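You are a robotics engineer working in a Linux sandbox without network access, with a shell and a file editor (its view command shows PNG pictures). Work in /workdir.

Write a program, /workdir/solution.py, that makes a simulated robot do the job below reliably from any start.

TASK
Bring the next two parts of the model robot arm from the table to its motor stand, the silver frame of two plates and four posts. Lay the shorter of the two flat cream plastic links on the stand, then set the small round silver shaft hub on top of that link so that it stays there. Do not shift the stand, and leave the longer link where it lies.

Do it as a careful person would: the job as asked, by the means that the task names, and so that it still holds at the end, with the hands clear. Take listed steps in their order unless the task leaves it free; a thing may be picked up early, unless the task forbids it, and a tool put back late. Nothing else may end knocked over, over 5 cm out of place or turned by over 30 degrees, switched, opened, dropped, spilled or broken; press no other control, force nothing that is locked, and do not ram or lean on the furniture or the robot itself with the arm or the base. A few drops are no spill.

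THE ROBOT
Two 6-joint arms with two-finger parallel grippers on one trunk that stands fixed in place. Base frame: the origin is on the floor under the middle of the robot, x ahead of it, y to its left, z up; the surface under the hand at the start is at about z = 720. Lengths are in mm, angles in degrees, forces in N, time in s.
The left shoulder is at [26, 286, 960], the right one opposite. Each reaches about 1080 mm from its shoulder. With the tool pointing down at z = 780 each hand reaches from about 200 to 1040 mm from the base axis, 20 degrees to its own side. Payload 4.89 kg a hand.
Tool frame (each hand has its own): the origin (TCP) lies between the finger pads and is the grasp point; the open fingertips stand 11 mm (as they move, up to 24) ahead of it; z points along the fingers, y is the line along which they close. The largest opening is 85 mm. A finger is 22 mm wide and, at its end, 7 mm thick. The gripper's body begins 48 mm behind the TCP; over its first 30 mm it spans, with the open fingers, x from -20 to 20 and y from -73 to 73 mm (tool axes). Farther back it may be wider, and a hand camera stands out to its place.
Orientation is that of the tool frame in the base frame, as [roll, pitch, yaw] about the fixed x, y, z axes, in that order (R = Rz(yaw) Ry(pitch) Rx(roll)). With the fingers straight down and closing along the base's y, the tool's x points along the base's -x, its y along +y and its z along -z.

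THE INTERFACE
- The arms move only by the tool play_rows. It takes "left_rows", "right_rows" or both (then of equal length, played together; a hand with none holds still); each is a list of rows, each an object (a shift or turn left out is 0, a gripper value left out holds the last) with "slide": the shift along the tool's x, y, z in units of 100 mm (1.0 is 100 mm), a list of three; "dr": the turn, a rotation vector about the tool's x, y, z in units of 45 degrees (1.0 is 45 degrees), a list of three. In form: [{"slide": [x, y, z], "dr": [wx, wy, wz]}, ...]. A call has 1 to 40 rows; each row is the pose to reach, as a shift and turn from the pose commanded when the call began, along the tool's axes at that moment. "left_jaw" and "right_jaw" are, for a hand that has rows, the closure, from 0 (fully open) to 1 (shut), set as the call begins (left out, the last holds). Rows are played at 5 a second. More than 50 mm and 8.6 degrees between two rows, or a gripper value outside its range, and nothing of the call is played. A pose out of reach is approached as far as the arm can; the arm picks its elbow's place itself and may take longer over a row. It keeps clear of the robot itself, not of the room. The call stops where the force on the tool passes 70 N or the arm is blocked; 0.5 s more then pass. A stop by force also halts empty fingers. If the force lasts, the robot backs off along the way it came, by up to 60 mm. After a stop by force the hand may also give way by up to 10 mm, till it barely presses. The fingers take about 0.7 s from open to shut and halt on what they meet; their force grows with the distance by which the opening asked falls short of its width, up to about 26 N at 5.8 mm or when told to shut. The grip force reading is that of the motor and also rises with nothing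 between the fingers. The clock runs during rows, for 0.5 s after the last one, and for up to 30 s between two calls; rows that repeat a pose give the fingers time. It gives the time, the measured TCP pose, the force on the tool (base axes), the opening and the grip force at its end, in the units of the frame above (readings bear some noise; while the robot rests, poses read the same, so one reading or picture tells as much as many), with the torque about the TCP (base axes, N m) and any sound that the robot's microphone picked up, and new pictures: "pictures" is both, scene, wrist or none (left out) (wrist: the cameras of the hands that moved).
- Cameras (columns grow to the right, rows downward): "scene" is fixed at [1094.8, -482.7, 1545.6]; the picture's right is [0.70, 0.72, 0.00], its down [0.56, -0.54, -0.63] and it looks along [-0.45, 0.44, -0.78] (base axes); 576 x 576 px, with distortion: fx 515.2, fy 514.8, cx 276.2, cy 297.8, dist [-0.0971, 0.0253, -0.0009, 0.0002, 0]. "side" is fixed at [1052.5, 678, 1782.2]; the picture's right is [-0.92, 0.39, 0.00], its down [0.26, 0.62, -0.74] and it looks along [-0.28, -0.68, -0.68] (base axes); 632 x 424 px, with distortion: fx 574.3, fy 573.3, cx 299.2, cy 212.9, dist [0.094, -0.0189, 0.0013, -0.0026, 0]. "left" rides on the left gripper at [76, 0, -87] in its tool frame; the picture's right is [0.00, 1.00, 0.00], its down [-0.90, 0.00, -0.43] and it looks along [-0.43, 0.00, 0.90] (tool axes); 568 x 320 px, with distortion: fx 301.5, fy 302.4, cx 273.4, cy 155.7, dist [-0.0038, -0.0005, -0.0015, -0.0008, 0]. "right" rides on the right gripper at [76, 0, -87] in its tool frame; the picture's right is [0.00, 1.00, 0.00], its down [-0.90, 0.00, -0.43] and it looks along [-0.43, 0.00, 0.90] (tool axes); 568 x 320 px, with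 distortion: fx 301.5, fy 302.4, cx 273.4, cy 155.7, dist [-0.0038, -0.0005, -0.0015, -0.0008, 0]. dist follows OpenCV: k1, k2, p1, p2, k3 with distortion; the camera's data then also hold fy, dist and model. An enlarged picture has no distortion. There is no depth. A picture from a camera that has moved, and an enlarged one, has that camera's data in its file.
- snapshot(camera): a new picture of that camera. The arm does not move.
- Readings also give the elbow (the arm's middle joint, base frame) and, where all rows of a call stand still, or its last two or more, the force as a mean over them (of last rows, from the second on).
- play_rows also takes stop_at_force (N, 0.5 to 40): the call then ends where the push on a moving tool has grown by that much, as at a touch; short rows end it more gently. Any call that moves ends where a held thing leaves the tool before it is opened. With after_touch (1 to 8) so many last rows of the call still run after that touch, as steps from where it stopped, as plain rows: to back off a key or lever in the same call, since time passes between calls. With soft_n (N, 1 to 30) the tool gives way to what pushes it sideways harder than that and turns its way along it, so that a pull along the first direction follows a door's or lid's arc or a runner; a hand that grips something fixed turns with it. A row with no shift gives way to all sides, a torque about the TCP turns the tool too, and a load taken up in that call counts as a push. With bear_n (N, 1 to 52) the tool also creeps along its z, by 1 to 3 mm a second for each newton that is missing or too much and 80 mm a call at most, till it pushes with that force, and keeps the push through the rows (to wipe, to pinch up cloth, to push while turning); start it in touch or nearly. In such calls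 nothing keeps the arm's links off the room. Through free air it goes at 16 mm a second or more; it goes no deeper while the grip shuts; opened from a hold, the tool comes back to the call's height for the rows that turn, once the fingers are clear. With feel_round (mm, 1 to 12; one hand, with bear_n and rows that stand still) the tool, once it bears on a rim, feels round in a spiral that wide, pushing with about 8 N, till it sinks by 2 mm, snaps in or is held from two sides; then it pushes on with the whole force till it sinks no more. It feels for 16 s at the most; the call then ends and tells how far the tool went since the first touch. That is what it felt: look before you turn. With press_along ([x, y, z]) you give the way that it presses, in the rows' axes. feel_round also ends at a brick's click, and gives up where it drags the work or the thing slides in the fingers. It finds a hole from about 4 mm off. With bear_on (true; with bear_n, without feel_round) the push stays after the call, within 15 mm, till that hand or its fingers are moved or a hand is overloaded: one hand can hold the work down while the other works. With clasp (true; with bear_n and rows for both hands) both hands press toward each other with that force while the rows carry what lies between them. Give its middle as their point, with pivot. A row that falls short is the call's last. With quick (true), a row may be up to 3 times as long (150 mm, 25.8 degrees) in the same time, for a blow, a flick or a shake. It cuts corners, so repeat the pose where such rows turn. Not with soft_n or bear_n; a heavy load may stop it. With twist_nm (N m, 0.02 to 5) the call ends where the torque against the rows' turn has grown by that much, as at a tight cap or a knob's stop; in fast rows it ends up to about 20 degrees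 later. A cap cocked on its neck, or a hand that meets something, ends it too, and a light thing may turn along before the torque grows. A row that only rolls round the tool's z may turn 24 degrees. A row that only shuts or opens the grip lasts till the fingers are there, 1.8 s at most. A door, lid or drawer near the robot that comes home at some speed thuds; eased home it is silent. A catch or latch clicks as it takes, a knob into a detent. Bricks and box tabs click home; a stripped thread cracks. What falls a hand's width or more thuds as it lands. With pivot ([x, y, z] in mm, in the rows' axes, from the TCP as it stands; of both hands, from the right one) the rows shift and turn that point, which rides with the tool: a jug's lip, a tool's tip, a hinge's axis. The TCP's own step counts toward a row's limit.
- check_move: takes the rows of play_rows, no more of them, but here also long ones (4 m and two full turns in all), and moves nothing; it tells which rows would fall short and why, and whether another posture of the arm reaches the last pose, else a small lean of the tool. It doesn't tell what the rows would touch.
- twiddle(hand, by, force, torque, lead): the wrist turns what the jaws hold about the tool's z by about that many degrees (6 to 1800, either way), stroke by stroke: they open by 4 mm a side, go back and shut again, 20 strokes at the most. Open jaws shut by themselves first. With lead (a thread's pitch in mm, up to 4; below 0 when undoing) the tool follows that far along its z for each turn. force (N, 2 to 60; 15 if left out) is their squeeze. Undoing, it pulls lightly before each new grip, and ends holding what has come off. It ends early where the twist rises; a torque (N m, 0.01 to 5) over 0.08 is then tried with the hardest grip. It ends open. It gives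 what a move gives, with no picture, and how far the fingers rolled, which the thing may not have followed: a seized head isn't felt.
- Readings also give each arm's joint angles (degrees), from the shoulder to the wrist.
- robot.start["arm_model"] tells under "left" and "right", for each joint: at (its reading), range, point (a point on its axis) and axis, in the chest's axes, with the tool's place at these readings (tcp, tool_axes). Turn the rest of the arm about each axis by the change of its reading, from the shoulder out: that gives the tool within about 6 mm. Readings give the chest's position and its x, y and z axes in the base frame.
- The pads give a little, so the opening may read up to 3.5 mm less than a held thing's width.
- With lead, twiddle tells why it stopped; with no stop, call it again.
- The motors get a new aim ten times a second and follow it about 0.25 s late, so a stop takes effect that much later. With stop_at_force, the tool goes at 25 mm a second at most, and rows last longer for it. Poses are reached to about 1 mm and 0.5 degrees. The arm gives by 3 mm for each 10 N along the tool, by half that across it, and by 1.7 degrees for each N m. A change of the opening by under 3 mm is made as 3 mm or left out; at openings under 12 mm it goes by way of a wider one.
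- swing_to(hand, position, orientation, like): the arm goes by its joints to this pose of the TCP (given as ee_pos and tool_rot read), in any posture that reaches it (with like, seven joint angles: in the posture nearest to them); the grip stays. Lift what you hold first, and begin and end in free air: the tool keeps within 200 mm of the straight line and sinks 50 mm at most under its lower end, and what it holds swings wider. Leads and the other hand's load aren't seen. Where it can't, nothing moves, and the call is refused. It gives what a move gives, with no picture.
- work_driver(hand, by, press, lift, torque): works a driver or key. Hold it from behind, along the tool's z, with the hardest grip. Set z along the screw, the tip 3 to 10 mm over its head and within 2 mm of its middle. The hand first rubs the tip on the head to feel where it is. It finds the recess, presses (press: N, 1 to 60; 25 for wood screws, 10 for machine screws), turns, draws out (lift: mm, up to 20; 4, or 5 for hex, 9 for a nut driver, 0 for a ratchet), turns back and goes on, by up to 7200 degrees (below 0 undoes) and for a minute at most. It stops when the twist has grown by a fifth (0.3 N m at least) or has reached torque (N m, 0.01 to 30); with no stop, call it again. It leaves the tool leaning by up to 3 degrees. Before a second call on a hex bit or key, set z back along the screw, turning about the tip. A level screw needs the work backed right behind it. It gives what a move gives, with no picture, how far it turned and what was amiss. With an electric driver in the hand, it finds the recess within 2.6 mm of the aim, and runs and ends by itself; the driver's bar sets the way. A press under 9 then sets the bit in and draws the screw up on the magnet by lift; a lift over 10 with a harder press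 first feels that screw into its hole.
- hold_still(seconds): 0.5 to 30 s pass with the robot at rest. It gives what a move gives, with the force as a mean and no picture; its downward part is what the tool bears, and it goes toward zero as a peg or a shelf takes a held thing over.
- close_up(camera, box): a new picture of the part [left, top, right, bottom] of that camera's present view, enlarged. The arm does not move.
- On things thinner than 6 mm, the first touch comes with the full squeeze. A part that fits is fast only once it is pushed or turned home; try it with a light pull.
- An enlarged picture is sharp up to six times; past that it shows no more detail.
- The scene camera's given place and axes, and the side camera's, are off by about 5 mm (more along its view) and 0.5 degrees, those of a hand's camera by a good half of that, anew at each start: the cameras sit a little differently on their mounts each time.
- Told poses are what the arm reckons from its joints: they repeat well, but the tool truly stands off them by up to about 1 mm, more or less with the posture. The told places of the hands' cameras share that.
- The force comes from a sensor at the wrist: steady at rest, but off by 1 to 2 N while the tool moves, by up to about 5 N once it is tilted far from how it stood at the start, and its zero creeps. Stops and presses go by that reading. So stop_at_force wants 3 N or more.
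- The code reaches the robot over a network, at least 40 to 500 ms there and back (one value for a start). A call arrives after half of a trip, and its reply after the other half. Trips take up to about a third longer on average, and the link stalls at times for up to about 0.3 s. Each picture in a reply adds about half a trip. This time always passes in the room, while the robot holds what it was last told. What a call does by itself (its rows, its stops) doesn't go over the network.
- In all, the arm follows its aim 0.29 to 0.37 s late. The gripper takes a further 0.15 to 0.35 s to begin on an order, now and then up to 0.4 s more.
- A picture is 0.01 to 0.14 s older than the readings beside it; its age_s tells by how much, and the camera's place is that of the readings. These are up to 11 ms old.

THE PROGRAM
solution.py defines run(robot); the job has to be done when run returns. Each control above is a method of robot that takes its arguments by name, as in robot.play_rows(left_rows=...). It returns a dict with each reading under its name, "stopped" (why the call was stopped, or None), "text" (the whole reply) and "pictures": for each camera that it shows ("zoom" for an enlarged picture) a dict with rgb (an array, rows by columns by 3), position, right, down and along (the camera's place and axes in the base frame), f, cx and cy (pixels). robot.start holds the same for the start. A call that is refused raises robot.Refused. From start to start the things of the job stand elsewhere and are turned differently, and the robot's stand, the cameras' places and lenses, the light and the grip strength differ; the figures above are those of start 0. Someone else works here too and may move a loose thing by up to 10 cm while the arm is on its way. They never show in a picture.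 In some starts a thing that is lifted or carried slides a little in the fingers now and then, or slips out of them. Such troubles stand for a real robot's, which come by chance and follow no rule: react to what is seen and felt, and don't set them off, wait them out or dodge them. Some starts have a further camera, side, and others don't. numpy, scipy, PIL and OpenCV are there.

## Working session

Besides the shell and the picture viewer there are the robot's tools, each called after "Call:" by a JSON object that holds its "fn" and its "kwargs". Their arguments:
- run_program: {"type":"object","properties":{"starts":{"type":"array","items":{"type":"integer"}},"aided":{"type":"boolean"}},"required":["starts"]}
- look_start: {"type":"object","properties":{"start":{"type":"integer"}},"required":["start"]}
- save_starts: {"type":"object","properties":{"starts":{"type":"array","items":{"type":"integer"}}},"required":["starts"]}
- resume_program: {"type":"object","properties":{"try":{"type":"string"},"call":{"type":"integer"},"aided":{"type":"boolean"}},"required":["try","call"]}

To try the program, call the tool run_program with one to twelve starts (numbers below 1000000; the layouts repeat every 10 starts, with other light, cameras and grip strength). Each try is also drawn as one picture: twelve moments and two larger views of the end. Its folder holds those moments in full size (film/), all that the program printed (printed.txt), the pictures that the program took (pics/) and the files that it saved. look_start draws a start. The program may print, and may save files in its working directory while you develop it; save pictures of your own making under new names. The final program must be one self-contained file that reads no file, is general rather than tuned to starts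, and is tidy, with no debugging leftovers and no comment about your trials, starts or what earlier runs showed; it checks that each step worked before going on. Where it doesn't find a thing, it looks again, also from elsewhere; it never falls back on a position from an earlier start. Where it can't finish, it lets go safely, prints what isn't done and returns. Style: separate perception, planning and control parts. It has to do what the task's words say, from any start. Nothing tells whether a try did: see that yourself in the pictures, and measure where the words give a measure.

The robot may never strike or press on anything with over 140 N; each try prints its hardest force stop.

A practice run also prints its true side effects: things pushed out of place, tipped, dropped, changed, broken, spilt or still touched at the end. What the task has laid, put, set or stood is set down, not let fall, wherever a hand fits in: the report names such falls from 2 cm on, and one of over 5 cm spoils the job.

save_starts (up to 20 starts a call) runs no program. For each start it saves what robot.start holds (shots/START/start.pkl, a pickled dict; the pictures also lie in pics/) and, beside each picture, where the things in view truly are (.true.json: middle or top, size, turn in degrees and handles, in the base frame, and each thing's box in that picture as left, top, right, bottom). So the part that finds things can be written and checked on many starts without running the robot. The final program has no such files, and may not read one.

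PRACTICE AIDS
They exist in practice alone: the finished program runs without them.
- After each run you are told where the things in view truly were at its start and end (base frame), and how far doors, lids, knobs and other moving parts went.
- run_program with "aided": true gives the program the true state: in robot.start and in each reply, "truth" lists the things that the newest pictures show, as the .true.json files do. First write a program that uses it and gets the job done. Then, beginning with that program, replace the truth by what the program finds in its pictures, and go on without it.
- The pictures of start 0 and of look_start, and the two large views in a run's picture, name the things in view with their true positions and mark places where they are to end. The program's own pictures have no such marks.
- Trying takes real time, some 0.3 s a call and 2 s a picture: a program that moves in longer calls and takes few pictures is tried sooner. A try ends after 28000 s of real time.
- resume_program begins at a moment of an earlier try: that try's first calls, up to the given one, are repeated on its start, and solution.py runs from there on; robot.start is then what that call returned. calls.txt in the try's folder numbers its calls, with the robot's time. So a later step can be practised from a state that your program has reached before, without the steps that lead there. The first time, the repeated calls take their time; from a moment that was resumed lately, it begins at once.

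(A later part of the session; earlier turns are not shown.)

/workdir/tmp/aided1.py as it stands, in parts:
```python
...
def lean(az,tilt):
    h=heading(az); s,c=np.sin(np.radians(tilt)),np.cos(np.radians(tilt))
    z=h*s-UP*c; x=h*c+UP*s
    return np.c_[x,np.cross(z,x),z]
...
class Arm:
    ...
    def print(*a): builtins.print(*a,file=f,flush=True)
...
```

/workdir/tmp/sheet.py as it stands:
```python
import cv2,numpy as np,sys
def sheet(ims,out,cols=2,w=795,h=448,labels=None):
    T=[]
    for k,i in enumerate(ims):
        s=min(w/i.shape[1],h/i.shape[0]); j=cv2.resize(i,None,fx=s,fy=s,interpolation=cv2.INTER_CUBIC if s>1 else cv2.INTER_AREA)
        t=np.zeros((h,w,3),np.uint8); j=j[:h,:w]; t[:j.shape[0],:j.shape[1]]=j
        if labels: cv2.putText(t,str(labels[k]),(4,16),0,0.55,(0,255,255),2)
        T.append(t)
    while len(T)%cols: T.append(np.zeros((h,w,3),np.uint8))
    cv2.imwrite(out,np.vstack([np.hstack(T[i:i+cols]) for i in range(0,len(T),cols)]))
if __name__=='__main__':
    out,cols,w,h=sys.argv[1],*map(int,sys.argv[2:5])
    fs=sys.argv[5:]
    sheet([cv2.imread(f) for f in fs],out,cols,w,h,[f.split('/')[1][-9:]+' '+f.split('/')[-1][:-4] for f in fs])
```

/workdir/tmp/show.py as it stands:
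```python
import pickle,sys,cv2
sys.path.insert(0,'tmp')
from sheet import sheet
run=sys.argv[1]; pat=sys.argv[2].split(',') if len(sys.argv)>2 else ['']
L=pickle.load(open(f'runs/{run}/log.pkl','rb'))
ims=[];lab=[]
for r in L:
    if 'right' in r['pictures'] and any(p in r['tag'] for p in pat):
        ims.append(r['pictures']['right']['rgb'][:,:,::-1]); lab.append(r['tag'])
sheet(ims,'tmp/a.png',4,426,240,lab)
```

Call:
{"fn": "run_program", "kwargs": {"starts": [3,4,5,6,7,8,9,10,11,12,13,14], "aided": true}}

```text
start 3: the program ran to its end; ended at 79 s after 36 calls; force stops 0; side effects: none; picture: runs/005_start3/film.png
truly, at the start (base frame, mm): short link middle [457.0, -64.0, 728.0], turned 107.0 degrees; motor stand middle [947.0, -146.0, 799.0], turned -98.0 degrees; shaft hub middle [459.0, 134.0, 726.0], turned 92.0 degrees; printed wheel middle [722.0, -252.0, 760.0], turned to 0.0 degrees (shut 0.0, open 360.0); power supply plug middle [725.0, 98.0, 757.0], turned -90.0 degrees; long link middle [550.0, -421.0, 728.0], turned -90.0 degrees; left outlet box switch middle [726.0, 162.0, 750.0], turned to 10.0 degrees (shut -10.0, open 10.0); speed knob middle [709.0, -118.0, 752.0], turned to 0.0 degrees (shut 0.0, open 270.0); motor test rig middle [722.0, -180.0, 751.0], turned -90.0 degrees; direction switch middle [739.0, -125.0, 756.0], turned to -0.0 degrees (shut -25.0, open 25.0); power supply cord middle [699.0, 53.0, 735.0]; test probe middle [704.0, -360.0, 726.0], turned -90.0 degrees
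truly, at the end (base frame, mm): short link middle [947.0, -146.0, 887.0], turned 65.0 degrees; motor stand middle [947.0, -146.0, 799.0], turned -98.0 degrees; shaft hub middle [933.0, -176.0, 902.0], turned 95.0 degrees; wire connector middle [930.0, -230.0, 881.0], turned -102.0 degrees; red supply wire middle [925.0, -271.0, 770.0]; looped jumper middle [883.0, -143.0, 749.0], turned -96.0 degrees; looped jumper middle [882.0, -110.0, 747.0], turned -96.0 degrees; looped jumper middle [879.0, -101.0, 741.0], turned -96.0 degrees; looped jumper middle [875.0, -90.0, 743.0], turned -96.0 degrees; USB plug middle [798.0, -198.0, 752.0], turned -96.0 degrees; link wire middle [832.0, -154.0, 731.0], turned -96.0 degrees; link wire middle [827.0, -149.0, 731.0], turned -96.0 degrees; link wire middle [823.0, -144.0, 731.0], turned -96.0 degrees; link wire middle [818.0, -139.0, 731.0], turned -96.0 degrees; breadboard middle [835.0, -135.0, 730.0], turned -96.0 degrees; meter dial middle [890.0, -346.0, 755.0], turned to 0.0 degrees (shut 0.0, open 270.0)
truly, parts that move: printed wheel turns from 0 (shut) to 360 (open) degrees: 0 at the start, 0 to 0 on the way, 0 at the end; left outlet box switch turns from -10 (shut) to 10 (open) degrees: 10 at the start, 10 to 10 on the way, 10 at the end; speed knob turns from 0 (shut) to 270 (open) degrees: 0 at the start, 0 to 0 on the way, 0 at the end; direction switch turns from -25 (shut) to 25 (open) degrees: -0 at the start, -0 to -0 on the way, -0 at the end; test button slides from 0 (shut) to 2 (open) mm: -0 at the start, -0 to -0 on the way, -0 at the end; meter dial turns from 0 (shut) to 270 (open) degrees: 0 at the start, 0 to 0 on the way, 0 at the end; voltage trimmer turns from 0 (shut) to 240 (open) degrees: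 120 at the start, 120 to 120 on the way, 120 at the end

start 4: the program ran to its end; ended at 87 s after 36 calls; force stops 0; side effects: none; picture: runs/005_start4/film.png
truly, at the start (base frame, mm): short link middle [573.0, -262.0, 728.0], turned 141.0 degrees; motor stand middle [997.0, -146.0, 799.0], turned -98.0 degrees; shaft hub middle [619.0, -167.0, 726.0], turned 2.0 degrees; power supply plug middle [775.0, 98.0, 757.0], turned -90.0 degrees; power supply cord middle [749.0, 53.0, 735.0]; long link middle [600.0, -421.0, 728.0], turned -90.0 degrees; left outlet box switch middle [776.0, 162.0, 750.0], turned to 10.0 degrees (shut -10.0, open 10.0); speed knob middle [759.0, -118.0, 752.0], turned to 0.0 degrees (shut 0.0, open 270.0); motor return lead middle [798.0, -16.0, 726.0]
truly, at the end (base frame, mm): short link middle [998.0, -145.0, 887.0], turned -119.0 degrees; motor stand middle [997.0, -146.0, 799.0], turned -98.0 degrees; shaft hub middle [1013.0, -116.0, 902.0], turned 2.0 degrees; wire connector middle [980.0, -230.0, 881.0], turned -102.0 degrees; red supply wire middle [975.0, -271.0, 770.0]; looped jumper middle [933.0, -143.0, 749.0], turned -96.0 degrees; looped jumper middle [932.0, -110.0, 747.0], turned -96.0 degrees; looped jumper middle [929.0, -101.0, 741.0], turned -96.0 degrees; looped jumper middle [925.0, -90.0, 743.0], turned -96.0 degrees; USB plug middle [848.0, -197.0, 752.0], turned -96.0 degrees; link wire middle [882.0, -154.0, 731.0], turned -96.0 degrees; link wire middle [877.0, -149.0, 731.0], turned -96.0 degrees; link wire middle [873.0, -144.0, 731.0], turned -96.0 degrees; link wire middle [868.0, -139.0, 731.0], turned -96.0 degrees; breadboard middle [885.0, -135.0, 730.0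], turned -96.0 degrees; test button middle [858.0, -102.0, 735.0], slid to -0.0 (shut 0.0, open 2.0)
truly, parts that move: left outlet box switch turns from -10 (shut) to 10 (open) degrees: 10 at the start, 10 to 10 on the way, 10 at the end; speed knob turns from 0 (shut) to 270 (open) degrees: 0 at the start, 0 to 0 on the way, 0 at the end; direction switch turns from -25 (shut) to 25 (open) degrees: -0 at the start, -0 to -0 on the way, -0 at the end; printed wheel turns from 0 (shut) to 360 (open) degrees: 0 at the start, 0 to 0 on the way, 0 at the end; test button slides from 0 (shut) to 2 (open) mm: -0 at the start, -0 to -0 on the way, -0 at the end

start 5: the program ran to its end; ended at 81 s after 36 calls; force stops 0; side effects: none; picture: runs/005_start5/film.png
truly, at the start (base frame, mm): short link middle [601.0, -144.0, 728.0], turned -127.0 degrees; motor stand middle [1047.0, -146.0, 799.0], turned -98.0 degrees; shaft hub middle [707.0, -13.0, 726.0], turned -149.0 degrees; long link middle [650.0, -421.0, 728.0], turned -90.0 degrees; printed wheel middle [822.0, -252.0, 760.0], turned to 0.0 degrees (shut 0.0, open 360.0); test probe middle [804.0, -360.0, 726.0], turned -90.0 degrees; motor test rig middle [822.0, -180.0, 751.0], turned -90.0 degrees; speed knob middle [809.0, -118.0, 752.0], turned to 0.0 degrees (shut 0.0, open 270.0); power supply plug middle [825.0, 98.0, 757.0], turned -90.0 degrees; direction switch middle [839.0, -125.0, 756.0], turned to -0.0 degrees (shut -25.0, open 25.0); left outlet box switch middle [826.0, 162.0, 750.0], turned to 10.0 degrees (shut -10.0, open 10.0); power supply cord middle [799.0, 53.0, 735.0]; USB plug middle [898.0, -198.0, 752.0], turned -96.0 degrees; USB cable middle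 [912.0, -329.0, 735.0]; black meter lead middle [890.0, -160.0, 732.0]; wire connector middle [1030.0, -230.0, 881.0], turned -102.0 degrees
truly, at the end (base frame, mm): short link middle [1047.0, -146.0, 887.0], turned -125.0 degrees; motor stand middle [1047.0, -146.0, 799.0], turned -98.0 degrees; shaft hub middle [1066.0, -120.0, 902.0], turned -150.0 degrees; wire connector middle [1030.0, -230.0, 881.0], turned -102.0 degrees; red supply wire middle [1025.0, -271.0, 770.0]; looped jumper middle [983.0, -143.0, 749.0], turned -96.0 degrees; looped jumper middle [982.0, -110.0, 747.0], turned -96.0 degrees; looped jumper middle [979.0, -101.0, 741.0], turned -96.0 degrees; looped jumper middle [975.0, -90.0, 743.0], turned -96.0 degrees; USB plug middle [898.0, -198.0, 752.0], turned -96.0 degrees; link wire middle [932.0, -154.0, 731.0], turned -96.0 degrees; link wire middle [927.0, -149.0, 731.0], turned -96.0 degrees; link wire middle [923.0, -144.0, 731.0], turned -96.0 degrees; link wire middle [918.0, -139.0, 731.0], turned -96.0 degrees; breadboard middle [935.0, -135.0, 730.0], turned -96.0 degrees; meter dial middle [990.0, -346.0, 755.0], turned to 0.0 degrees (shut 0.0, open 270.0)
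truly, parts that move: printed wheel turns from 0 (shut) to 360 (open) degrees: 0 at the start, 0 to 0 on the way, 0 at the end; speed knob turns from 0 (shut) to 270 (open) degrees: 0 at the start, 0 to 0 on the way, 0 at the end; direction switch turns from -25 (shut) to 25 (open) degrees: -0 at the start, -0 to -0 on the way, -0 at the end; left outlet box switch turns from -10 (shut) to 10 (open) degrees: 10 at the start, 10 to 10 on the way, 10 at the end; test button slides from 0 (shut) to 2 (open) mm: -0 at the start, -0 to -0 on the way, -0 at the end; meter dial turns from 0 (shut) to 270 (open) degrees: 0 at the start, 0 to 0 on the way, 0 at the end

start 6: the program ran to its end; ended at 126 s after 52 calls; force stops 0; side effects: none; picture: runs/005_start6/film.png
truly, at the start (base frame, mm): short link middle [629.0, -202.0, 728.0], turned -58.0 degrees; motor stand middle [997.0, -96.0, 799.0], turned -98.0 degrees; shaft hub middle [562.0, 63.0, 726.0], turned -109.0 degrees; printed wheel middle [772.0, -202.0, 760.0], turned to 0.0 degrees (shut 0.0, open 360.0); power supply plug middle [775.0, 148.0, 757.0], turned -90.0 degrees; long link middle [600.0, -371.0, 728.0], turned -90.0 degrees; left outlet box switch middle [776.0, 212.0, 750.0], turned to 10.0 degrees (shut -10.0, open 10.0); test probe middle [754.0, -310.0, 726.0], turned -90.0 degrees; power supply cord middle [749.0, 103.0, 735.0]; motor test rig middle [772.0, -130.0, 751.0], turned -90.0 degrees; USB cable middle [862.0, -279.0, 735.0]; USB plug middle [848.0, -148.0, 752.0], turned -96.0 degrees; wire connector middle [980.0, -180.0, 881.0], turned -102.0 degrees; speed knob middle [759.0, -68.0, 752.0], turned to 0.0 degrees (shut 0.0, open 270.0);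 direction switch middle [789.0, -75.0, 756.0], turned to -0.0 degrees (shut -25.0, open 25.0); motor return lead middle [798.0, 34.0, 726.0]
truly, at the end (base frame, mm): short link middle [999.0, -95.0, 887.0], turned -125.0 degrees; motor stand middle [997.0, -96.0, 799.0], turned -98.0 degrees; shaft hub middle [1017.0, -70.0, 902.0], turned -116.0 degrees; wire connector middle [980.0, -180.0, 881.0], turned -102.0 degrees; red supply wire middle [975.0, -221.0, 770.0]; looped jumper middle [933.0, -93.0, 749.0], turned -96.0 degrees; looped jumper middle [932.0, -60.0, 747.0], turned -96.0 degrees; looped jumper middle [929.0, -51.0, 741.0], turned -96.0 degrees; looped jumper middle [925.0, -40.0, 743.0], turned -96.0 degrees; USB plug middle [848.0, -148.0, 752.0], turned -96.0 degrees; link wire middle [882.0, -104.0, 731.0], turned -96.0 degrees; link wire middle [877.0, -99.0, 731.0], turned -96.0 degrees; link wire middle [873.0, -94.0, 731.0], turned -96.0 degrees; link wire middle [868.0, -89.0, 731.0], turned -96.0 degrees; breadboard middle [885.0, -85.0, 730.0], turned -96.0 degrees; meter dial middle [940.0, -296.0, 755.0], turned to 0.0 degrees (shut 0.0, open 270.0)
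truly, parts that move: printed wheel turns from 0 (shut) to 360 (open) degrees: 0 at the start, 0 to 0 on the way, 0 at the end; left outlet box switch turns from -10 (shut) to 10 (open) degrees: 10 at the start, 10 to 10 on the way, 10 at the end; speed knob turns from 0 (shut) to 270 (open) degrees: 0 at the start, 0 to 0 on the way, 0 at the end; direction switch turns from -25 (shut) to 25 (open) degrees: -0 at the start, -0 to -0 on the way, -0 at the end; meter dial turns from 0 (shut) to 270 (open) degrees: 0 at the start, 0 to 0 on the way, 0 at the end; test button slides from 0 (shut) to 2 (open) mm: -0 at the start, -0 to -0 on the way, -0 at the end

start 7: the program ran to its end; ended at 86 s after 36 calls; force stops 0; side effects: none; picture: runs/005_start7/film.png
truly, at the start (base frame, mm): short link middle [603.0, -87.0, 728.0], turned 63.0 degrees; motor stand middle [997.0, -146.0, 799.0], turned -98.0 degrees; shaft hub middle [652.0, 26.0, 726.0], turned -79.0 degrees; printed wheel middle [772.0, -252.0, 760.0], turned to 0.0 degrees (shut 0.0, open 360.0); left outlet box switch middle [776.0, 162.0, 750.0], turned to 10.0 degrees (shut -10.0, open 10.0); power supply plug middle [775.0, 98.0, 757.0], turned -90.0 degrees; long link middle [600.0, -421.0, 728.0], turned -90.0 degrees; test probe middle [754.0, -360.0, 726.0], turned -90.0 degrees; power supply cord middle [749.0, 53.0, 735.0]; motor test rig middle [772.0, -180.0, 751.0], turned -90.0 degrees; speed knob middle [759.0, -118.0, 752.0], turned to 0.0 degrees (shut 0.0, open 270.0); direction switch middle [789.0, -125.0, 756.0], turned to -0.0 degrees (shut -25.0, open 25.0); USB plug middle [848.0, -198.0, 752.0], turned -96.0 degrees; wire connector middle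 [980.0, -230.0, 881.0], turned -102.0 degrees; USB cable middle [862.0, -329.0, 735.0]; black meter lead middle [840.0, -160.0, 732.0]
truly, at the end (base frame, mm): short link middle [997.0, -146.0, 887.0], turned 61.0 degrees; motor stand middle [997.0, -146.0, 799.0], turned -98.0 degrees; shaft hub middle [981.0, -174.0, 902.0], turned -81.0 degrees; wire connector middle [980.0, -230.0, 881.0], turned -102.0 degrees; red supply wire middle [975.0, -271.0, 770.0]; looped jumper middle [933.0, -143.0, 749.0], turned -96.0 degrees; looped jumper middle [932.0, -110.0, 747.0], turned -96.0 degrees; looped jumper middle [929.0, -101.0, 741.0], turned -96.0 degrees; looped jumper middle [925.0, -90.0, 743.0], turned -96.0 degrees; USB plug middle [848.0, -198.0, 752.0], turned -96.0 degrees; link wire middle [882.0, -154.0, 731.0], turned -96.0 degrees; link wire middle [877.0, -149.0, 731.0], turned -96.0 degrees; link wire middle [873.0, -144.0, 731.0], turned -96.0 degrees; link wire middle [868.0, -139.0, 731.0], turned -96.0 degrees; breadboard middle [885.0, -135.0, 730.0], turned -96.0 degrees; meter dial middle [940.0, -346.0, 755.0], turned to 0.0 degrees (shut 0.0, open 270.0)
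truly, parts that move: printed wheel turns from 0 (shut) to 360 (open) degrees: 0 at the start, 0 to 0 on the way, 0 at the end; left outlet box switch turns from -10 (shut) to 10 (open) degrees: 10 at the start, 10 to 10 on the way, 10 at the end; speed knob turns from 0 (shut) to 270 (open) degrees: 0 at the start, 0 to 0 on the way, 0 at the end; direction switch turns from -25 (shut) to 25 (open) degrees: -0 at the start, -0 to -0 on the way, -0 at the end; test button slides from 0 (shut) to 2 (open) mm: -0 at the start, -0 to -0 on the way, -0 at the end; meter dial turns from 0 (shut) to 270 (open) degrees: 0 at the start, 0 to 0 on the way, 0 at the end; voltage trimmer turns from 0 (shut) to 240 (open) degrees: 120 at the start, 120 to 120 on the way, 120 at the end

start 8: the program ran to its end; ended at 81 s after 36 calls; force stops 0; side effects: none; picture: runs/005_start8/film.png
truly, at the start (base frame, mm): short link middle [624.0, -209.0, 728.0], turned 52.0 degrees; motor stand middle [997.0, -146.0, 799.0], turned -98.0 degrees; shaft hub middle [517.0, -12.0, 726.0], turned 30.0 degrees; power supply plug middle [775.0, 98.0, 757.0], turned -90.0 degrees; long link middle [600.0, -421.0, 728.0], turned -90.0 degrees; power supply cord middle [749.0, 53.0, 735.0]; left outlet box switch middle [776.0, 162.0, 750.0], turned to 10.0 degrees (shut -10.0, open 10.0); printed wheel middle [772.0, -252.0, 760.0], turned to 0.0 degrees (shut 0.0, open 360.0); test probe middle [754.0, -360.0, 726.0], turned -90.0 degrees; speed knob middle [759.0, -118.0, 752.0], turned to 0.0 degrees (shut 0.0, open 270.0); motor return lead middle [798.0, -16.0, 726.0]; motor test rig middle [772.0, -180.0, 751.0], turned -90.0 degrees; motor lead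 middle [827.0, -29.0, 726.0]; USB plug middle [848.0, -197.0, 752.0], turned -96.0 degrees
truly, at the end (base frame, mm): short link middle [997.0, -145.0, 887.0], turned 60.0 degrees; motor stand middle [997.0, -146.0, 799.0], turned -98.0 degrees; shaft hub middle [981.0, -173.0, 902.0], turned 30.0 degrees; wire connector middle [980.0, -230.0, 881.0], turned -102.0 degrees; red supply wire middle [975.0, -271.0, 770.0]; looped jumper middle [933.0, -143.0, 749.0], turned -96.0 degrees; looped jumper middle [932.0, -110.0, 747.0], turned -96.0 degrees; looped jumper middle [929.0, -101.0, 741.0], turned -96.0 degrees; looped jumper middle [925.0, -90.0, 743.0], turned -96.0 degrees; USB plug middle [848.0, -197.0, 752.0], turned -96.0 degrees; link wire middle [882.0, -154.0, 731.0], turned -96.0 degrees; link wire middle [877.0, -149.0, 731.0], turned -96.0 degrees; link wire middle [873.0, -144.0, 731.0], turned -96.0 degrees; link wire middle [868.0, -139.0, 731.0], turned -96.0 degrees; breadboard middle [885.0, -135.0, 730.0], turned -96.0 degrees; test button middle [858.0, -102.0, 735.0], slid to -0.0 (shut 0.0, open 2.0)
truly, parts that move: left outlet box switch turns from -10 (shut) to 10 (open) degrees: 10 at the start, 10 to 10 on the way, 10 at the end; printed wheel turns from 0 (shut) to 360 (open) degrees: 0 at the start, 0 to 0 on the way, 0 at the end; speed knob turns from 0 (shut) to 270 (open) degrees: 0 at the start, 0 to 0 on the way, 0 at the end; direction switch turns from -25 (shut) to 25 (open) degrees: -0 at the start, -0 to -0 on the way, -0 at the end; test button slides from 0 (shut) to 2 (open) mm: -0 at the start, -0 to -0 on the way, -0 at the end; meter dial turns from 0 (shut) to 270 (open) degrees: 0 at the start, 0 to 0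 on the way, 0 at the end

start 9: the program ran to its end; ended at 72 s after 36 calls; force stops 0; side effects: none; picture: runs/005_start9/film.png
truly, at the start (base frame, mm): short link middle [572.0, -133.0, 728.0], turned 103.0 degrees; motor stand middle [997.0, -96.0, 799.0], turned -98.0 degrees; shaft hub middle [654.0, 129.0, 726.0], turned 23.0 degrees; long link middle [600.0, -371.0, 728.0], turned -90.0 degrees; test probe middle [754.0, -310.0, 726.0], turned -90.0 degrees; printed wheel middle [772.0, -202.0, 760.0], turned to 0.0 degrees (shut 0.0, open 360.0); power supply plug middle [775.0, 148.0, 757.0], turned -90.0 degrees; left outlet box switch middle [776.0, 212.0, 750.0], turned to 10.0 degrees (shut -10.0, open 10.0)
truly, at the end (base frame, mm): short link middle [997.0, -95.0, 887.0], turned 55.0 degrees; motor stand middle [997.0, -96.0, 799.0], turned -98.0 degrees; shaft hub middle [978.0, -122.0, 902.0], turned 23.0 degrees; wire connector middle [980.0, -180.0, 881.0], turned -102.0 degrees; red supply wire middle [975.0, -221.0, 770.0]; looped jumper middle [933.0, -93.0, 749.0], turned -96.0 degrees; looped jumper middle [932.0, -60.0, 747.0], turned -96.0 degrees; looped jumper middle [929.0, -51.0, 741.0], turned -96.0 degrees; looped jumper middle [925.0, -40.0, 743.0], turned -96.0 degrees; USB plug middle [848.0, -148.0, 752.0], turned -96.0 degrees; link wire middle [882.0, -104.0, 731.0], turned -96.0 degrees; link wire middle [877.0, -99.0, 731.0], turned -96.0 degrees; link wire middle [873.0, -94.0, 731.0], turned -96.0 degrees; link wire middle [868.0, -89.0, 731.0], turned -96.0 degrees; breadboard middle [885.0, -85.0, 730.0], turned -96.0 degrees; test button middle [858.0, -52.0, 735.0], slid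 to -0.0 (shut 0.0, open 2.0)
truly, parts that move: printed wheel turns from 0 (shut) to 360 (open) degrees: 0 at the start, 0 to 0 on the way, 0 at the end; left outlet box switch turns from -10 (shut) to 10 (open) degrees: 10 at the start, 10 to 10 on the way, 10 at the end; speed knob turns from 0 (shut) to 270 (open) degrees: 0 at the start, 0 to 0 on the way, 0 at the end; direction switch turns from -25 (shut) to 25 (open) degrees: -0 at the start, -0 to -0 on the way, -0 at the end; test button slides from 0 (shut) to 2 (open) mm: -0 at the start, -0 to -0 on the way, -0 at the end; meter dial turns from 0 (shut) to 270 (open) degrees: 0 at the start, 0 to 0 on the way, 0 at the end; voltage trimmer turns from 0 (shut) to 240 (open) degrees: 120 at the start, 120 to 120 on the way, 120 at the end

start 10: the program ran to its end; ended at 71 s after 36 calls; force stops 0; side effects: none; picture: runs/005_start10/film.png
truly, at the start (base frame, mm): short link middle [653.0, -132.0, 728.0], turned -164.0 degrees; motor stand middle [997.0, -146.0, 799.0], turned -98.0 degrees; shaft hub middle [622.0, 30.0, 726.0], turned 55.0 degrees; long link middle [600.0, -421.0, 728.0], turned -90.0 degrees; left outlet box switch middle [776.0, 162.0, 750.0], turned to 10.0 degrees (shut -10.0, open 10.0); test probe middle [754.0, -360.0, 726.0], turned -90.0 degrees; power supply plug middle [775.0, 98.0, 757.0], turned -90.0 degrees; printed wheel middle [772.0, -252.0, 760.0], turned to 0.0 degrees (shut 0.0, open 360.0); power supply cord middle [749.0, 53.0, 735.0]; red meter lead middle [840.0, -515.0, 726.0]; USB cable middle [862.0, -329.0, 735.0]; wire connector middle [980.0, -230.0, 881.0], turned -102.0 degrees; meter dial middle [940.0,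 -346.0, 755.0], turned to 0.0 degrees (shut 0.0, open 270.0); motor test rig middle [772.0, -180.0, 751.0], turned -90.0 degrees; USB plug middle [848.0, -197.0, 752.0], turned -96.0 degrees; insulated screwdriver middle [744.0, -733.0, 726.0], turned 180.0 degrees
truly, at the end (base frame, mm): short link middle [997.0, -145.0, 887.0], turned -126.0 degrees; motor stand middle [997.0, -146.0, 799.0], turned -98.0 degrees; shaft hub middle [1017.0, -118.0, 902.0], turned 55.0 degrees; wire connector middle [980.0, -230.0, 881.0], turned -102.0 degrees; red supply wire middle [975.0, -271.0, 770.0]; looped jumper middle [933.0, -143.0, 749.0], turned -96.0 degrees; looped jumper middle [932.0, -110.0, 747.0], turned -96.0 degrees; looped jumper middle [929.0, -101.0, 741.0], turned -96.0 degrees; looped jumper middle [925.0, -90.0, 743.0], turned -96.0 degrees; USB plug middle [848.0, -197.0, 752.0], turned -96.0 degrees; link wire middle [882.0, -154.0, 731.0], turned -96.0 degrees; link wire middle [877.0, -149.0, 731.0], turned -96.0 degrees; link wire middle [873.0, -144.0, 731.0], turned -96.0 degrees; link wire middle [868.0, -139.0, 731.0], turned -96.0 degrees; breadboard middle [885.0, -135.0, 730.0], turned -96.0 degrees; meter dial middle [940.0, -346.0, 755.0], turned to 0.0 degrees (shut 0.0, open 270.0)
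truly, parts that move: left outlet box switch turns from -10 (shut) to 10 (open) degrees: 10 at the start, 10 to 10 on the way, 10 at the end; printed wheel turns from 0 (shut) to 360 (open) degrees: 0 at the start, 0 to 0 on the way, 0 at the end; meter dial turns from 0 (shut) to 270 (open) degrees: 0 at the start, 0 to 0 on the way, 0 at the end; speed knob turns from 0 (shut) to 270 (open) degrees: 0 at the start, 0 to 0 on the way, 0 at the end; direction switch turns from -25 (shut) to 25 (open) degrees: -0 at the start, -0 to -0 on the way, -0 at the end; test button slides from 0 (shut) to 2 (open) mm: -0 at the start, -0 to -0 on the way, -0 at the end; voltage trimmer turns from 0 (shut) to 240 (open) degrees: 120 at the start, 120 to 120 on the way, 120 at the end

start 11: the program ran to its end; ended at 78 s after 36 calls; force stops 0; side effects: none; picture: runs/005_start11/film.png
truly, at the start (base frame, mm): short link middle [552.0, 68.0, 728.0], turned -61.0 degrees; motor stand middle [997.0, -46.0, 799.0], turned -98.0 degrees; shaft hub middle [515.0, -59.0, 726.0], turned 30.0 degrees; printed wheel middle [772.0, -152.0, 760.0], turned to 0.0 degrees (shut 0.0, open 360.0); motor test rig middle [772.0, -80.0, 751.0], turned -90.0 degrees; speed knob middle [759.0, -18.0, 752.0], turned to 0.0 degrees (shut 0.0, open 270.0); direction switch middle [789.0, -25.0, 756.0], turned to -0.0 degrees (shut -25.0, open 25.0); test probe middle [754.0, -260.0, 726.0], turned -90.0 degrees; long link middle [600.0, -321.0, 728.0], turned -90.0 degrees; USB plug middle [848.0, -98.0, 752.0], turned -96.0 degrees; black meter lead middle [840.0, -60.0, 732.0]; wire connector middle [980.0, -130.0, 881.0], turned -102.0 degrees; USB cable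 middle [862.0, -229.0, 735.0]; link wire middle [868.0, -39.0, 731.0], turned -96.0 degrees; link wire middle [873.0, -44.0, 731.0], turned -96.0 degrees; link wire middle [877.0, -49.0, 731.0], turned -96.0 degrees
truly, at the end (base frame, mm): short link middle [996.0, -46.0, 887.0], turned -126.0 degrees; motor stand middle [997.0, -46.0, 799.0], turned -98.0 degrees; shaft hub middle [1015.0, -19.0, 902.0], turned 30.0 degrees; wire connector middle [980.0, -130.0, 881.0], turned -102.0 degrees; red supply wire middle [975.0, -171.0, 770.0]; looped jumper middle [933.0, -43.0, 749.0], turned -96.0 degrees; looped jumper middle [932.0, -10.0, 747.0], turned -96.0 degrees; looped jumper middle [929.0, -1.0, 741.0], turned -96.0 degrees; looped jumper middle [925.0, 10.0, 743.0], turned -96.0 degrees; USB plug middle [848.0, -98.0, 752.0], turned -96.0 degrees; link wire middle [882.0, -54.0, 731.0], turned -96.0 degrees; link wire middle [877.0, -49.0, 731.0], turned -96.0 degrees; link wire middle [873.0, -44.0, 731.0], turned -96.0 degrees; link wire middle [868.0, -39.0, 731.0], turned -96.0 degrees; breadboard middle [885.0, -35.0, 730.0], turned -96.0 degrees; test button middle [858.0, -2.0, 735.0], slid to -0.0 (shut 0.0, open 2.0)
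truly, parts that move: printed wheel turns from 0 (shut) to 360 (open) degrees: 0 at the start, 0 to 0 on the way, 0 at the end; speed knob turns from 0 (shut) to 270 (open) degrees: 0 at the start, 0 to 0 on the way, 0 at the end; direction switch turns from -25 (shut) to 25 (open) degrees: -0 at the start, -0 to -0 on the way, -0 at the end; test button slides from 0 (shut) to 2 (open) mm: -0 at the start, -0 to -0 on the way, -0 at the end; meter dial turns from 0 (shut) to 270 (open) degrees: 0 at the start, 0 to 0 on the way, 0 at the end; left outlet box switch turns from -10 (shut) to 10 (open) degrees: 10 at the start, 10 to 10 on the way, 10 at the end

start 12: the program ran to its end; ended at 74 s after 36 calls; force stops 0; side effects: none; picture: runs/005_start12/film.png
truly, at the start (base frame, mm): short link middle [533.0, -6.0, 728.0], turned 67.0 degrees; motor stand middle [997.0, -96.0, 799.0], turned -98.0 degrees; shaft hub middle [646.0, 2.0, 726.0], turned -69.0 degrees; long link middle [600.0, -371.0, 728.0], turned -90.0 degrees; printed wheel middle [772.0, -202.0, 760.0], turned to 0.0 degrees (shut 0.0, open 360.0); test probe middle [754.0, -310.0, 726.0], turned -90.0 degrees; USB cable middle [862.0, -279.0, 735.0]; motor test rig middle [772.0, -130.0, 751.0], turned -90.0 degrees; power supply plug middle [775.0, 148.0, 757.0], turned -90.0 degrees; wire connector middle [980.0, -180.0, 881.0], turned -102.0 degrees
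truly, at the end (base frame, mm): short link middle [997.0, -97.0, 887.0], turned 55.0 degrees; motor stand middle [997.0, -96.0, 799.0], turned -98.0 degrees; shaft hub middle [978.0, -124.0, 902.0], turned -69.0 degrees; wire connector middle [980.0, -180.0, 881.0], turned -102.0 degrees; red supply wire middle [975.0, -221.0, 770.0]; looped jumper middle [933.0, -93.0, 749.0], turned -96.0 degrees; looped jumper middle [932.0, -60.0, 747.0], turned -96.0 degrees; looped jumper middle [929.0, -51.0, 741.0], turned -96.0 degrees; looped jumper middle [925.0, -40.0, 743.0], turned -96.0 degrees; USB plug middle [848.0, -148.0, 752.0], turned -96.0 degrees; link wire middle [882.0, -104.0, 731.0], turned -96.0 degrees; link wire middle [877.0, -99.0, 731.0], turned -96.0 degrees; link wire middle [873.0, -94.0, 731.0], turned -96.0 degrees; link wire middle [868.0, -89.0, 731.0], turned -96.0 degrees; breadboard middle [885.0, -85.0, 730.0], turned -96.0 degrees; meter dial middle [940.0, -296.0, 755.0], turned to 0.0 degrees (shut 0.0, open 270.0)
truly, parts that move: printed wheel turns from 0 (shut) to 360 (open) degrees: 0 at the start, 0 to 0 on the way, 0 at the end; speed knob turns from 0 (shut) to 270 (open) degrees: 0 at the start, 0 to 0 on the way, 0 at the end; direction switch turns from -25 (shut) to 25 (open) degrees: -0 at the start, -0 to -0 on the way, -0 at the end; test button slides from 0 (shut) to 2 (open) mm: -0 at the start, -0 to -0 on the way, -0 at the end; meter dial turns from 0 (shut) to 270 (open) degrees: 0 at the start, 0 to 0 on the way, 0 at the end; left outlet box switch turns from -10 (shut) to 10 (open) degrees: 10 at the start, 10 to 10 on the way, 10 at the end

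start 13: the program ran to its end; ended at 71 s after 36 calls; force stops 0; side effects: none; picture: runs/005_start13/film.png
truly, at the start (base frame, mm): short link middle [457.0, -64.0, 728.0], turned 107.0 degrees; motor stand middle [947.0, -146.0, 799.0], turned -98.0 degrees; shaft hub middle [459.0, 134.0, 726.0], turned 92.0 degrees; printed wheel middle [722.0, -252.0, 760.0], turned to 0.0 degrees (shut 0.0, open 360.0); wire connector middle [930.0, -230.0, 881.0], turned -102.0 degrees; motor test rig middle [722.0, -180.0, 751.0], turned -90.0 degrees; test probe middle [704.0, -360.0, 726.0], turned -90.0 degrees; USB plug middle [798.0, -198.0, 752.0], turned -96.0 degrees; direction switch middle [739.0, -125.0, 756.0], turned to -0.0 degrees (shut -25.0, open 25.0); speed knob middle [709.0, -118.0, 752.0], turned to 0.0 degrees (shut 0.0, open 270.0); USB cable middle [812.0, -329.0, 735.0]; power supply plug middle [725.0, 98.0, 757.0], turned -90.0 degrees; left outlet box switch middle [726.0, 162.0, 750.0], turned to 10.0 degrees (shut -10.0, open 10.0); long link middle [550.0, -421.0, 728.0], turned -90.0 degrees; black meter lead middle [790.0, -160.0, 732.0]; power supply cord middle [699.0, 53.0, 735.0]
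truly, at the end (base frame, mm): short link middle [948.0, -144.0, 887.0], turned 65.0 degrees; motor stand middle [947.0, -146.0, 799.0], turned -98.0 degrees; shaft hub middle [935.0, -171.0, 902.0], turned 92.0 degrees; wire connector middle [930.0, -230.0, 881.0], turned -102.0 degrees; red supply wire middle [925.0, -271.0, 770.0]; looped jumper middle [883.0, -143.0, 749.0], turned -96.0 degrees; looped jumper middle [882.0, -110.0, 747.0], turned -96.0 degrees; looped jumper middle [879.0, -101.0, 741.0], turned -96.0 degrees; looped jumper middle [875.0, -90.0, 743.0], turned -96.0 degrees; USB plug middle [798.0, -198.0, 752.0], turned -96.0 degrees; link wire middle [832.0, -154.0, 731.0], turned -96.0 degrees; link wire middle [827.0, -149.0, 731.0], turned -96.0 degrees; link wire middle [823.0, -144.0, 731.0], turned -96.0 degrees; link wire middle [818.0, -139.0, 731.0], turned -96.0 degrees; breadboard middle [835.0, -135.0, 730.0], turned -96.0 degrees; test button middle [808.0, -102.0, 735.0], slid to -0.0 (shut 0.0, open 2.0)
truly, parts that move: printed wheel turns from 0 (shut) to 360 (open) degrees: 0 at the start, 0 to 0 on the way, 0 at the end; direction switch turns from -25 (shut) to 25 (open) degrees: -0 at the start, -0 to -0 on the way, -0 at the end; speed knob turns from 0 (shut) to 270 (open) degrees: 0 at the start, 0 to 0 on the way, 0 at the end; left outlet box switch turns from -10 (shut) to 10 (open) degrees: 10 at the start, 10 to 10 on the way, 10 at the end; meter dial turns from 0 (shut) to 270 (open) degrees: 0 at the start, 0 to 0 on the way, 0 at the end; test button slides from 0 (shut) to 2 (open) mm: -0 at the start, -0 to -0 on the way, -0 at the end; voltage trimmer turns from 0 (shut) to 240 (open) degrees: 120 at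 the start, 120 to 120 on the way, 120 at the end

start 14: the program ran to its end; ended at 116 s after 47 calls; force stops 0; side effects: link short tipped; picture: runs/005_start14/film.png
truly, at the start (base frame, mm): short link middle [573.0, -262.0, 728.0], turned 141.0 degrees; motor stand middle [997.0, -146.0, 799.0], turned -98.0 degrees; shaft hub middle [619.0, -167.0, 726.0], turned 2.0 degrees; long link middle [600.0, -421.0, 728.0], turned -90.0 degrees; power supply plug middle [775.0, 98.0, 757.0], turned -90.0 degrees; power supply cord middle [749.0, 53.0, 735.0]; left outlet box switch middle [776.0, 162.0, 750.0], turned to 10.0 degrees (shut -10.0, open 10.0); speed knob middle [759.0, -118.0, 752.0], turned to 0.0 degrees (shut 0.0, open 270.0); motor return lead middle [798.0, -16.0, 726.0]; direction switch middle [789.0, -125.0, 756.0], turned to -0.0 degrees (shut -25.0, open 25.0); test probe middle [754.0, -360.0, 726.0], turned -90.0 degrees; motor lead middle [827.0, -29.0, 726.0]; printed wheel middle [772.0, -252.0, 760.0], turned to 0.0 degrees (shut 0.0, open 360.0); motor test rig middle [772.0, -180.0, 751.0], turned -90.0 degrees
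truly, at the end (base frame, mm): short link middle [997.0, -141.0, 887.0], turned -124.0 degrees; motor stand middle [997.0, -146.0, 799.0], turned -98.0 degrees; shaft hub middle [1014.0, -115.0, 902.0], turned 9.0 degrees; wire connector middle [980.0, -230.0, 881.0], turned -102.0 degrees; red supply wire middle [975.0, -271.0, 770.0]; looped jumper middle [933.0, -143.0, 749.0], turned -96.0 degrees; looped jumper middle [932.0, -110.0, 747.0], turned -96.0 degrees; looped jumper middle [929.0, -101.0, 741.0], turned -96.0 degrees; looped jumper middle [925.0, -90.0, 743.0], turned -96.0 degrees; USB plug middle [848.0, -197.0, 752.0], turned -96.0 degrees; link wire middle [882.0, -154.0, 731.0], turned -96.0 degrees; link wire middle [877.0, -149.0, 731.0], turned -96.0 degrees; link wire middle [873.0, -144.0, 731.0], turned -96.0 degrees; link wire middle [868.0, -139.0, 731.0], turned -96.0 degrees; breadboard middle [885.0, -135.0, 730.0], turned -96.0 degrees; test button middle [858.0, -102.0, 735.0], slid to -0.0 (shut 0.0, open 2.0)
truly, parts that move: left outlet box switch turns from -10 (shut) to 10 (open) degrees: 10 at the start, 10 to 10 on the way, 10 at the end; speed knob turns from 0 (shut) to 270 (open) degrees: 0 at the start, 0 to 0 on the way, 0 at the end; direction switch turns from -25 (shut) to 25 (open) degrees: -0 at the start, -0 to -0 on the way, -0 at the end; printed wheel turns from 0 (shut) to 360 (open) degrees: 0 at the start, 0 to 0 on the way, -0 at the end; test button slides from 0 (shut) to 2 (open) mm: -0 at the start, -0 to -0 on the way, -0 at the end
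```

```bash
cd /workdir
for s in 6 14; do echo == $s; cut -c1-60 runs/005_start$s/trace.txt | paste -d' ' - <(grep -o "open [0-9.]* [0-9.]*.*\|^  " runs/005_start$s/trace.txt | cut -c1-22,100-200) | sed 's/err.*open/open/' | sed -n '9,46p'; done
```

```text
== 6
24.5 around short link at [ 627.  -198.8  746.4  122.    35. open 40.0 23.0 apex 72
27.2 shut at [ 627.  -198.8  746.4  122.    35. ] err [0.3 0   
       short link [630.0, -202.0, 729.0] -59.0 0 [720.0, 737 open 40.0 22.8 apex 75
28.9 lifted short link at [ 627.  -198.8  776.4  122.    35.   
       short link [629.0, -202.0, 758.0] -59.0 0 [750.0, 767 open 0.0 14.3 apex 811 pose is now the measured one 
30.6 up short link at [ 627.  -198.8  838.   122.    35. ] e   
       short link [629.0, -202.0, 728.0] -59.0 0 [720.0, 737 open 84.7 0.1 apex 862
33.1 lost at [ 627.  -198.8  878.   122.    35. ] open 84.7 0.1 apex 984
35.4 search at [ 627.  -198.8 1000.   122.    35. ] open 84.7 0.0 apex 875
37.4 high short link at [ 646.3 -230.8  891.5  121.    35. ] open 84.7 0.1 apex 796
39.6 hover short link at [ 641.2 -222.3  811.5  121.    35.  open 62.0 0.1 apex 742
42.2 low short link at [ 625.7 -196.6  763.5  121.    35. ]  open 62.0 0.0 apex 724
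44.4 around short link at [ 627.  -198.7  746.4  121.    35. open 40.0 22.9 apex 72
47.1 shut at [ 627.  -198.7  746.4  121.    35. ] err [0.6 0   
       short link [630.0, -202.0, 729.0] -59.0 0 [720.0, 737 open 0.0 18.2 apex 750 pose is now the measured one 
48.8 lifted short link at [ 627.  -198.7  776.4  121.    35.   
       short link [625.0, -198.0, 728.0] -61.0 0 [720.0, 737 open 0.0 18.0 apex 834
50.7  at [ 627.  -198.7  860.   121.    35. ] open 85.1 0.2 apex 876
52.2 high short link at [ 641.3 -227.4  891.5  119.    35. ] open 85.1 0.0 apex 796
54.6 hover short link at [ 636.5 -218.7  811.5  119.    35.  open 62.0 0.0 apex 742
57.0 low short link at [ 621.9 -192.5  763.5  119.    35. ]  open 62.0 0.0 apex 725
59.3 around short link at [ 623.2 -194.7  746.4  119.    35. open 39.6 22.6 apex 72
62.2 shut at [ 623.2 -194.7  746.4  119.    35. ] err [-0.4    
       short link [625.0, -198.0, 729.0] -61.0 0 [720.0, 737 open 39.6 22.7 apex 75
63.9 lifted short link at [ 623.2 -194.7  776.4  119.    35.   
       short link [625.0, -198.0, 759.0] -61.0 0 [750.0, 767 open 39.6 22.9 apex 82
65.8 up short link at [ 623.2 -194.7  850.   119.    35. ] e   
       short link [625.0, -198.0, 832.0] -61.0 0 [824.0, 841 open 39.6 22.8 apex 82
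67.9 turn short link at [ 623.2 -194.7  850.    90.    35. ]   
       short link [623.0, -198.0, 832.0] -90.0 0 [824.0, 841 open 39.6 23.0 apex 94
71.2 half short link at [ 812.4 -142.1  964.2   55.    35. ]   
       short link [810.0, -146.0, 947.0] -125.0 0 [938.0, 95 open 37.6 22.4 apex 92
74.2 over short link at [999.2 -92.9 949.2  55.   35. ] err    
       short link [999.0, -94.0, 928.0] -125.0 1 [918.0, 938 open 37.6 22.6 apex 89
76.3 near short link at [999.2 -92.9 918.2  55.   35. ] err    
       short link [999.0, -95.0, 897.0] -125.0 1 [887.0, 907 open 37.6 22.8 apex 88s was asked; the commanded pose now l 
79.2 touch short link at [999.2 -92.9 909.7  55.   35. ] err   
       short link [999.0, -95.0, 887.0] -125.0 0 [879.0, 896 open 56.3 0.0 apex 887
== 14
30.1 around short link at [ 576.  -264.4  746.4  321.    35. open 39.6 22.1 apex 72
32.7 shut at [ 576.  -264.4  746.4  321.    35. ] err [-0.1    
       short link [573.0, -262.0, 729.0] 142.0 0 [720.0, 737 open 39.6 21.6 apex 75
34.1 lifted short link at [ 576.  -264.4  776.4  321.    35.   
       short link [573.0, -262.0, 758.0] 142.0 0 [750.0, 767 open 39.6 20.8 apex 82
35.7 up short link at [ 576.  -264.4  850.   321.    35. ] e   
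       short link [573.0, -262.0, 832.0] 142.0 0 [823.0, 841 open 38.7 22.1 apex 82
42.4 turn short link at [ 576.  -264.4  850.    90.    35. ]   
       short link [575.0, -268.0, 831.0] -91.0 4 [820.0, 842 open 0.0 17.0 apex 931d pose is now the measured one [('heard', 'thud')]
45.3 half short link at [ 777.5 -205.   958.3   61.5   35. ]   
       short link [647.0, -187.0, 728.0] -90.0 173 [713.0, 7 open 85.2 0.1 apex 982
47.5 lost at [ 777.5 -205.   998.3   61.5   35. ] err [ 0.3    
       short link [645.0, -187.0, 727.0] -87.0 173 [712.0, 7 open 85.2 0.1 apex 984
48.8 search at [ 777.5 -205.  1000.    61.5   35. ] open 85.2 0.0 apex 876
50.8 high short link at [ 646.8 -220.6  891.5   93.    35. ] open 85.2 0.0 apex 796
52.8 hover short link at [ 646.2 -210.6  811.5   93.    35.  open 62.0 0.0 apex 741
55.0 low short link at [ 644.7 -180.7  763.5   93.    35. ]  open 62.0 0.1 apex 724
57.0 around short link at [ 644.8 -183.2  746.4   93.    35. open 41.2 21.7 apex 72
59.6 shut at [ 644.8 -183.2  746.4   93.    35. ] err [-0.6    
       short link [643.0, -185.0, 727.0] -92.0 174 [712.0, 7   
       shaft hub [616.0, -164.0, 726.0] 13.0 0 [720.0, 732.0 open 41.2 21.2 apex 75
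61.0 lifted short link at [ 644.8 -183.2  776.4   93.    35.   
       short link [643.0, -185.0, 756.0] -92.0 174 [741.0, 7 open 41.2 22.1 apex 82
62.6 up short link at [ 644.8 -183.2  850.    93.    35. ] e   
       short link [643.0, -185.0, 829.0] -92.0 173 [814.0, 8 open 41.2 21.9 apex 82
63.8 turn short link at [ 644.8 -183.2  850.    90.    35. ]   
       short link [643.0, -185.0, 829.0] -95.0 174 [814.0, 8 open 41.2 22.2 apex 93
66.6 half short link at [ 822.9 -161.1  964.2   60.    35. ]   
       short link [821.0, -161.0, 944.0] -125.0 173 [928.0,  open 41.2 21.0 apex 92
69.2 over short link at [ 998.9 -142.7  949.2   60.    35. ]   
       short link [996.0, -142.0, 928.0] -125.0 173 [913.0,  open 41.2 21.4 apex 89
70.9 near short link at [ 998.9 -142.7  918.2   60.    35. ]   
       short link [996.0, -142.0, 897.0] -125.0 173 [882.0,  open 41.2 21.4 apex 88s was asked; the commanded pose now l 
73.6 touch short link at [ 998.9 -142.7  906.2   60.    35.    
       short link [997.0, -142.0, 886.0] -125.0 174 [871.0,  open 56.0 0.0 apex 883
76.1 open at [ 998.9 -142.7  906.2   60.    35. ] err [0.1 0   
       short link [996.0, -142.0, 886.0] -124.0 174 [872.0,  open 56.0 0.0 apex 908
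77.5  at [ 998.9 -142.7  931.2   60.    35. ] open 85.2 0.0 apex 978
```

```bash
cd /workdir; cat > tmp/slide.py <<'EOF'
import pickle,sys,glob,numpy as np
from scipy.spatial.transform import Rotation as Rot
for f in sorted(glob.glob(sys.argv[1]+'/log.pkl')):
    L=pickle.load(open(f,'rb')); out=[]
    for r in L:
        for n in ('short link','shaft hub'):
            if r['tag'].split(' ')[0] in('lifted','up','turn','half','over','near') and n in r['tag']:
                t=[t for t in r['truth'] if t['name']==n]
                if not t: continue
                R=Rot.from_euler('xyz',r['right_tool_rot'],degrees=True).as_matrix(); h=R[:,0].copy(); h[2]=0; h/=np.linalg.norm(h)
                d=np.array(t[0]['centre'])-r['right_ee_pos']
                out.append('%s%d,%d,t%d'%(r['tag'][0] if r['tag'][0]!='l' else '\n   l',round(d@h),round(d[2]),t[0]['tilt']))
    print(f.split('/')[1],' '.join(out))
EOF
python3 tmp/slide.py 'runs/005*'
```

```text
005_start10 
   l-3,-18,t1 u-3,-18,t1 t-3,-18,t1 h-3,-18,t1 o-3,-18,t1 n-3,-18,t1 
   l7,-21,t0 u7,-22,t0 t7,-22,t0 h7,-22,t1 o8,-22,t1 n8,-22,t1
005_start11 
   l-2,-18,t0 u-2,-17,t0 t-2,-18,t0 h-1,-18,t0 o-2,-18,t0 n-2,-18,t0 
   l9,-21,t0 u9,-21,t0 t9,-21,t0 h10,-20,t0 o10,-20,t0 n10,-21,t0
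005_start12 
   l16,-19,t0 u17,-19,t0 t16,-19,t0 h16,-18,t0 o15,-19,t0 n15,-18,t0 
   l7,-21,t0 u7,-21,t0 t7,-22,t0 h7,-21,t0 o6,-21,t0 n6,-22,t0
005_start13 
   l15,-18,t0 u15,-17,t0 t15,-18,t0 h16,-17,t0 o15,-18,t0 n15,-18,t0 
   l7,-21,t0 u7,-21,t0 t7,-21,t0 h7,-21,t0 o7,-21,t0 n7,-21,t0
005_start14 
   l-4,-18,t0 u-4,-18,t0 t-4,-20,t4 h-47,-230,t173 
   l-1,-20,t174 u-1,-21,t173 t-1,-21,t174 h-2,-20,t173 o-2,-20,t173 n-1,-20,t173 
   l7,-23,t0 u6,-23,t0 t6,-22,t0 h6,-22,t1 o6,-22,t2 n6,-22,t2
005_start3 
   l14,-19,t0 u14,-19,t0 t14,-19,t1 h13,-19,t0 o13,-19,t0 n13,-19,t0 
   l5,-22,t0 u5,-22,t0 t5,-22,t0 h3,-22,t0 o4,-22,t1 n4,-22,t1
005_start4 
   l-3,-17,t0 u-3,-18,t0 t-2,-18,t0 h-3,-18,t0 o-3,-18,t0 n-4,-18,t0 
   l7,-21,t0 u7,-21,t0 t7,-21,t0 h8,-22,t0 o8,-21,t0 n7,-21,t0
005_start5 
   l2,-16,t0 u2,-15,t0 t2,-16,t0 h2,-16,t0 o3,-16,t0 n3,-17,t0 
   l12,-19,t0 u12,-19,t0 t12,-19,t0 h13,-19,t0 o13,-19,t0 n13,-19,t0
005_start6 
   l-4,-18,t0 u-4,-110,t0 
   l1,-49,t0 
   l-4,-18,t0 u-4,-18,t0 t-4,-19,t0 h-4,-18,t0 o-1,-22,t1 n-1,-22,t1 
   l5,-21,t0 u5,-21,t0 t5,-21,t0 h5,-23,t4 o5,-23,t4 n5,-23,t4
005_start7 
   l17,-18,t0 u16,-18,t0 t16,-18,t0 h16,-18,t0 o16,-18,t0 n16,-18,t0 
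   l7,-21,t0 u7,-22,t0 t7,-22,t0 h6,-22,t0 o7,-22,t3 n7,-22,t3
005_start8 
   l18,-18,t0 u18,-18,t0 t17,-18,t1 h17,-17,t0 o17,-17,t0 n17,-17,t0 
   l9,-20,t0 u9,-21,t0 t9,-20,t0 h8,-20,t0 o8,-20,t0 n8,-20,t0
005_start9 
   l17,-18,t0 u17,-17,t0 t17,-18,t0 h18,-17,t0 o17,-17,t0 n17,-17,t0 
   l7,-21,t0 u7,-20,t0 t7,-20,t0 h8,-20,t0 o7,-20,t0 n7,-20,t0
```

```bash
cd /workdir; python3 tmp/show.py 005_start14 survey,stand,high,hover,search,placed; python3 - <<'EOF'
import pickle,sys,cv2,glob
sys.path.insert(0,'/workdir/tmp')
from sheet import sheet
ims=[];lab=[]
for s in range(3,15):
    L=pickle.load(open(f'/workdir/runs/005_start{s}/log.pkl','rb'))
    r=[r for r in L if r['tag']=='placed shaft hub'][0]
    ims.append(r['pictures']['right']['rgb'][20:,130:430,::-1]); lab.append(s)
sheet(ims,'/workdir/tmp/b.png',6,280,280,lab)
EOF
```

```text
(no output)
```

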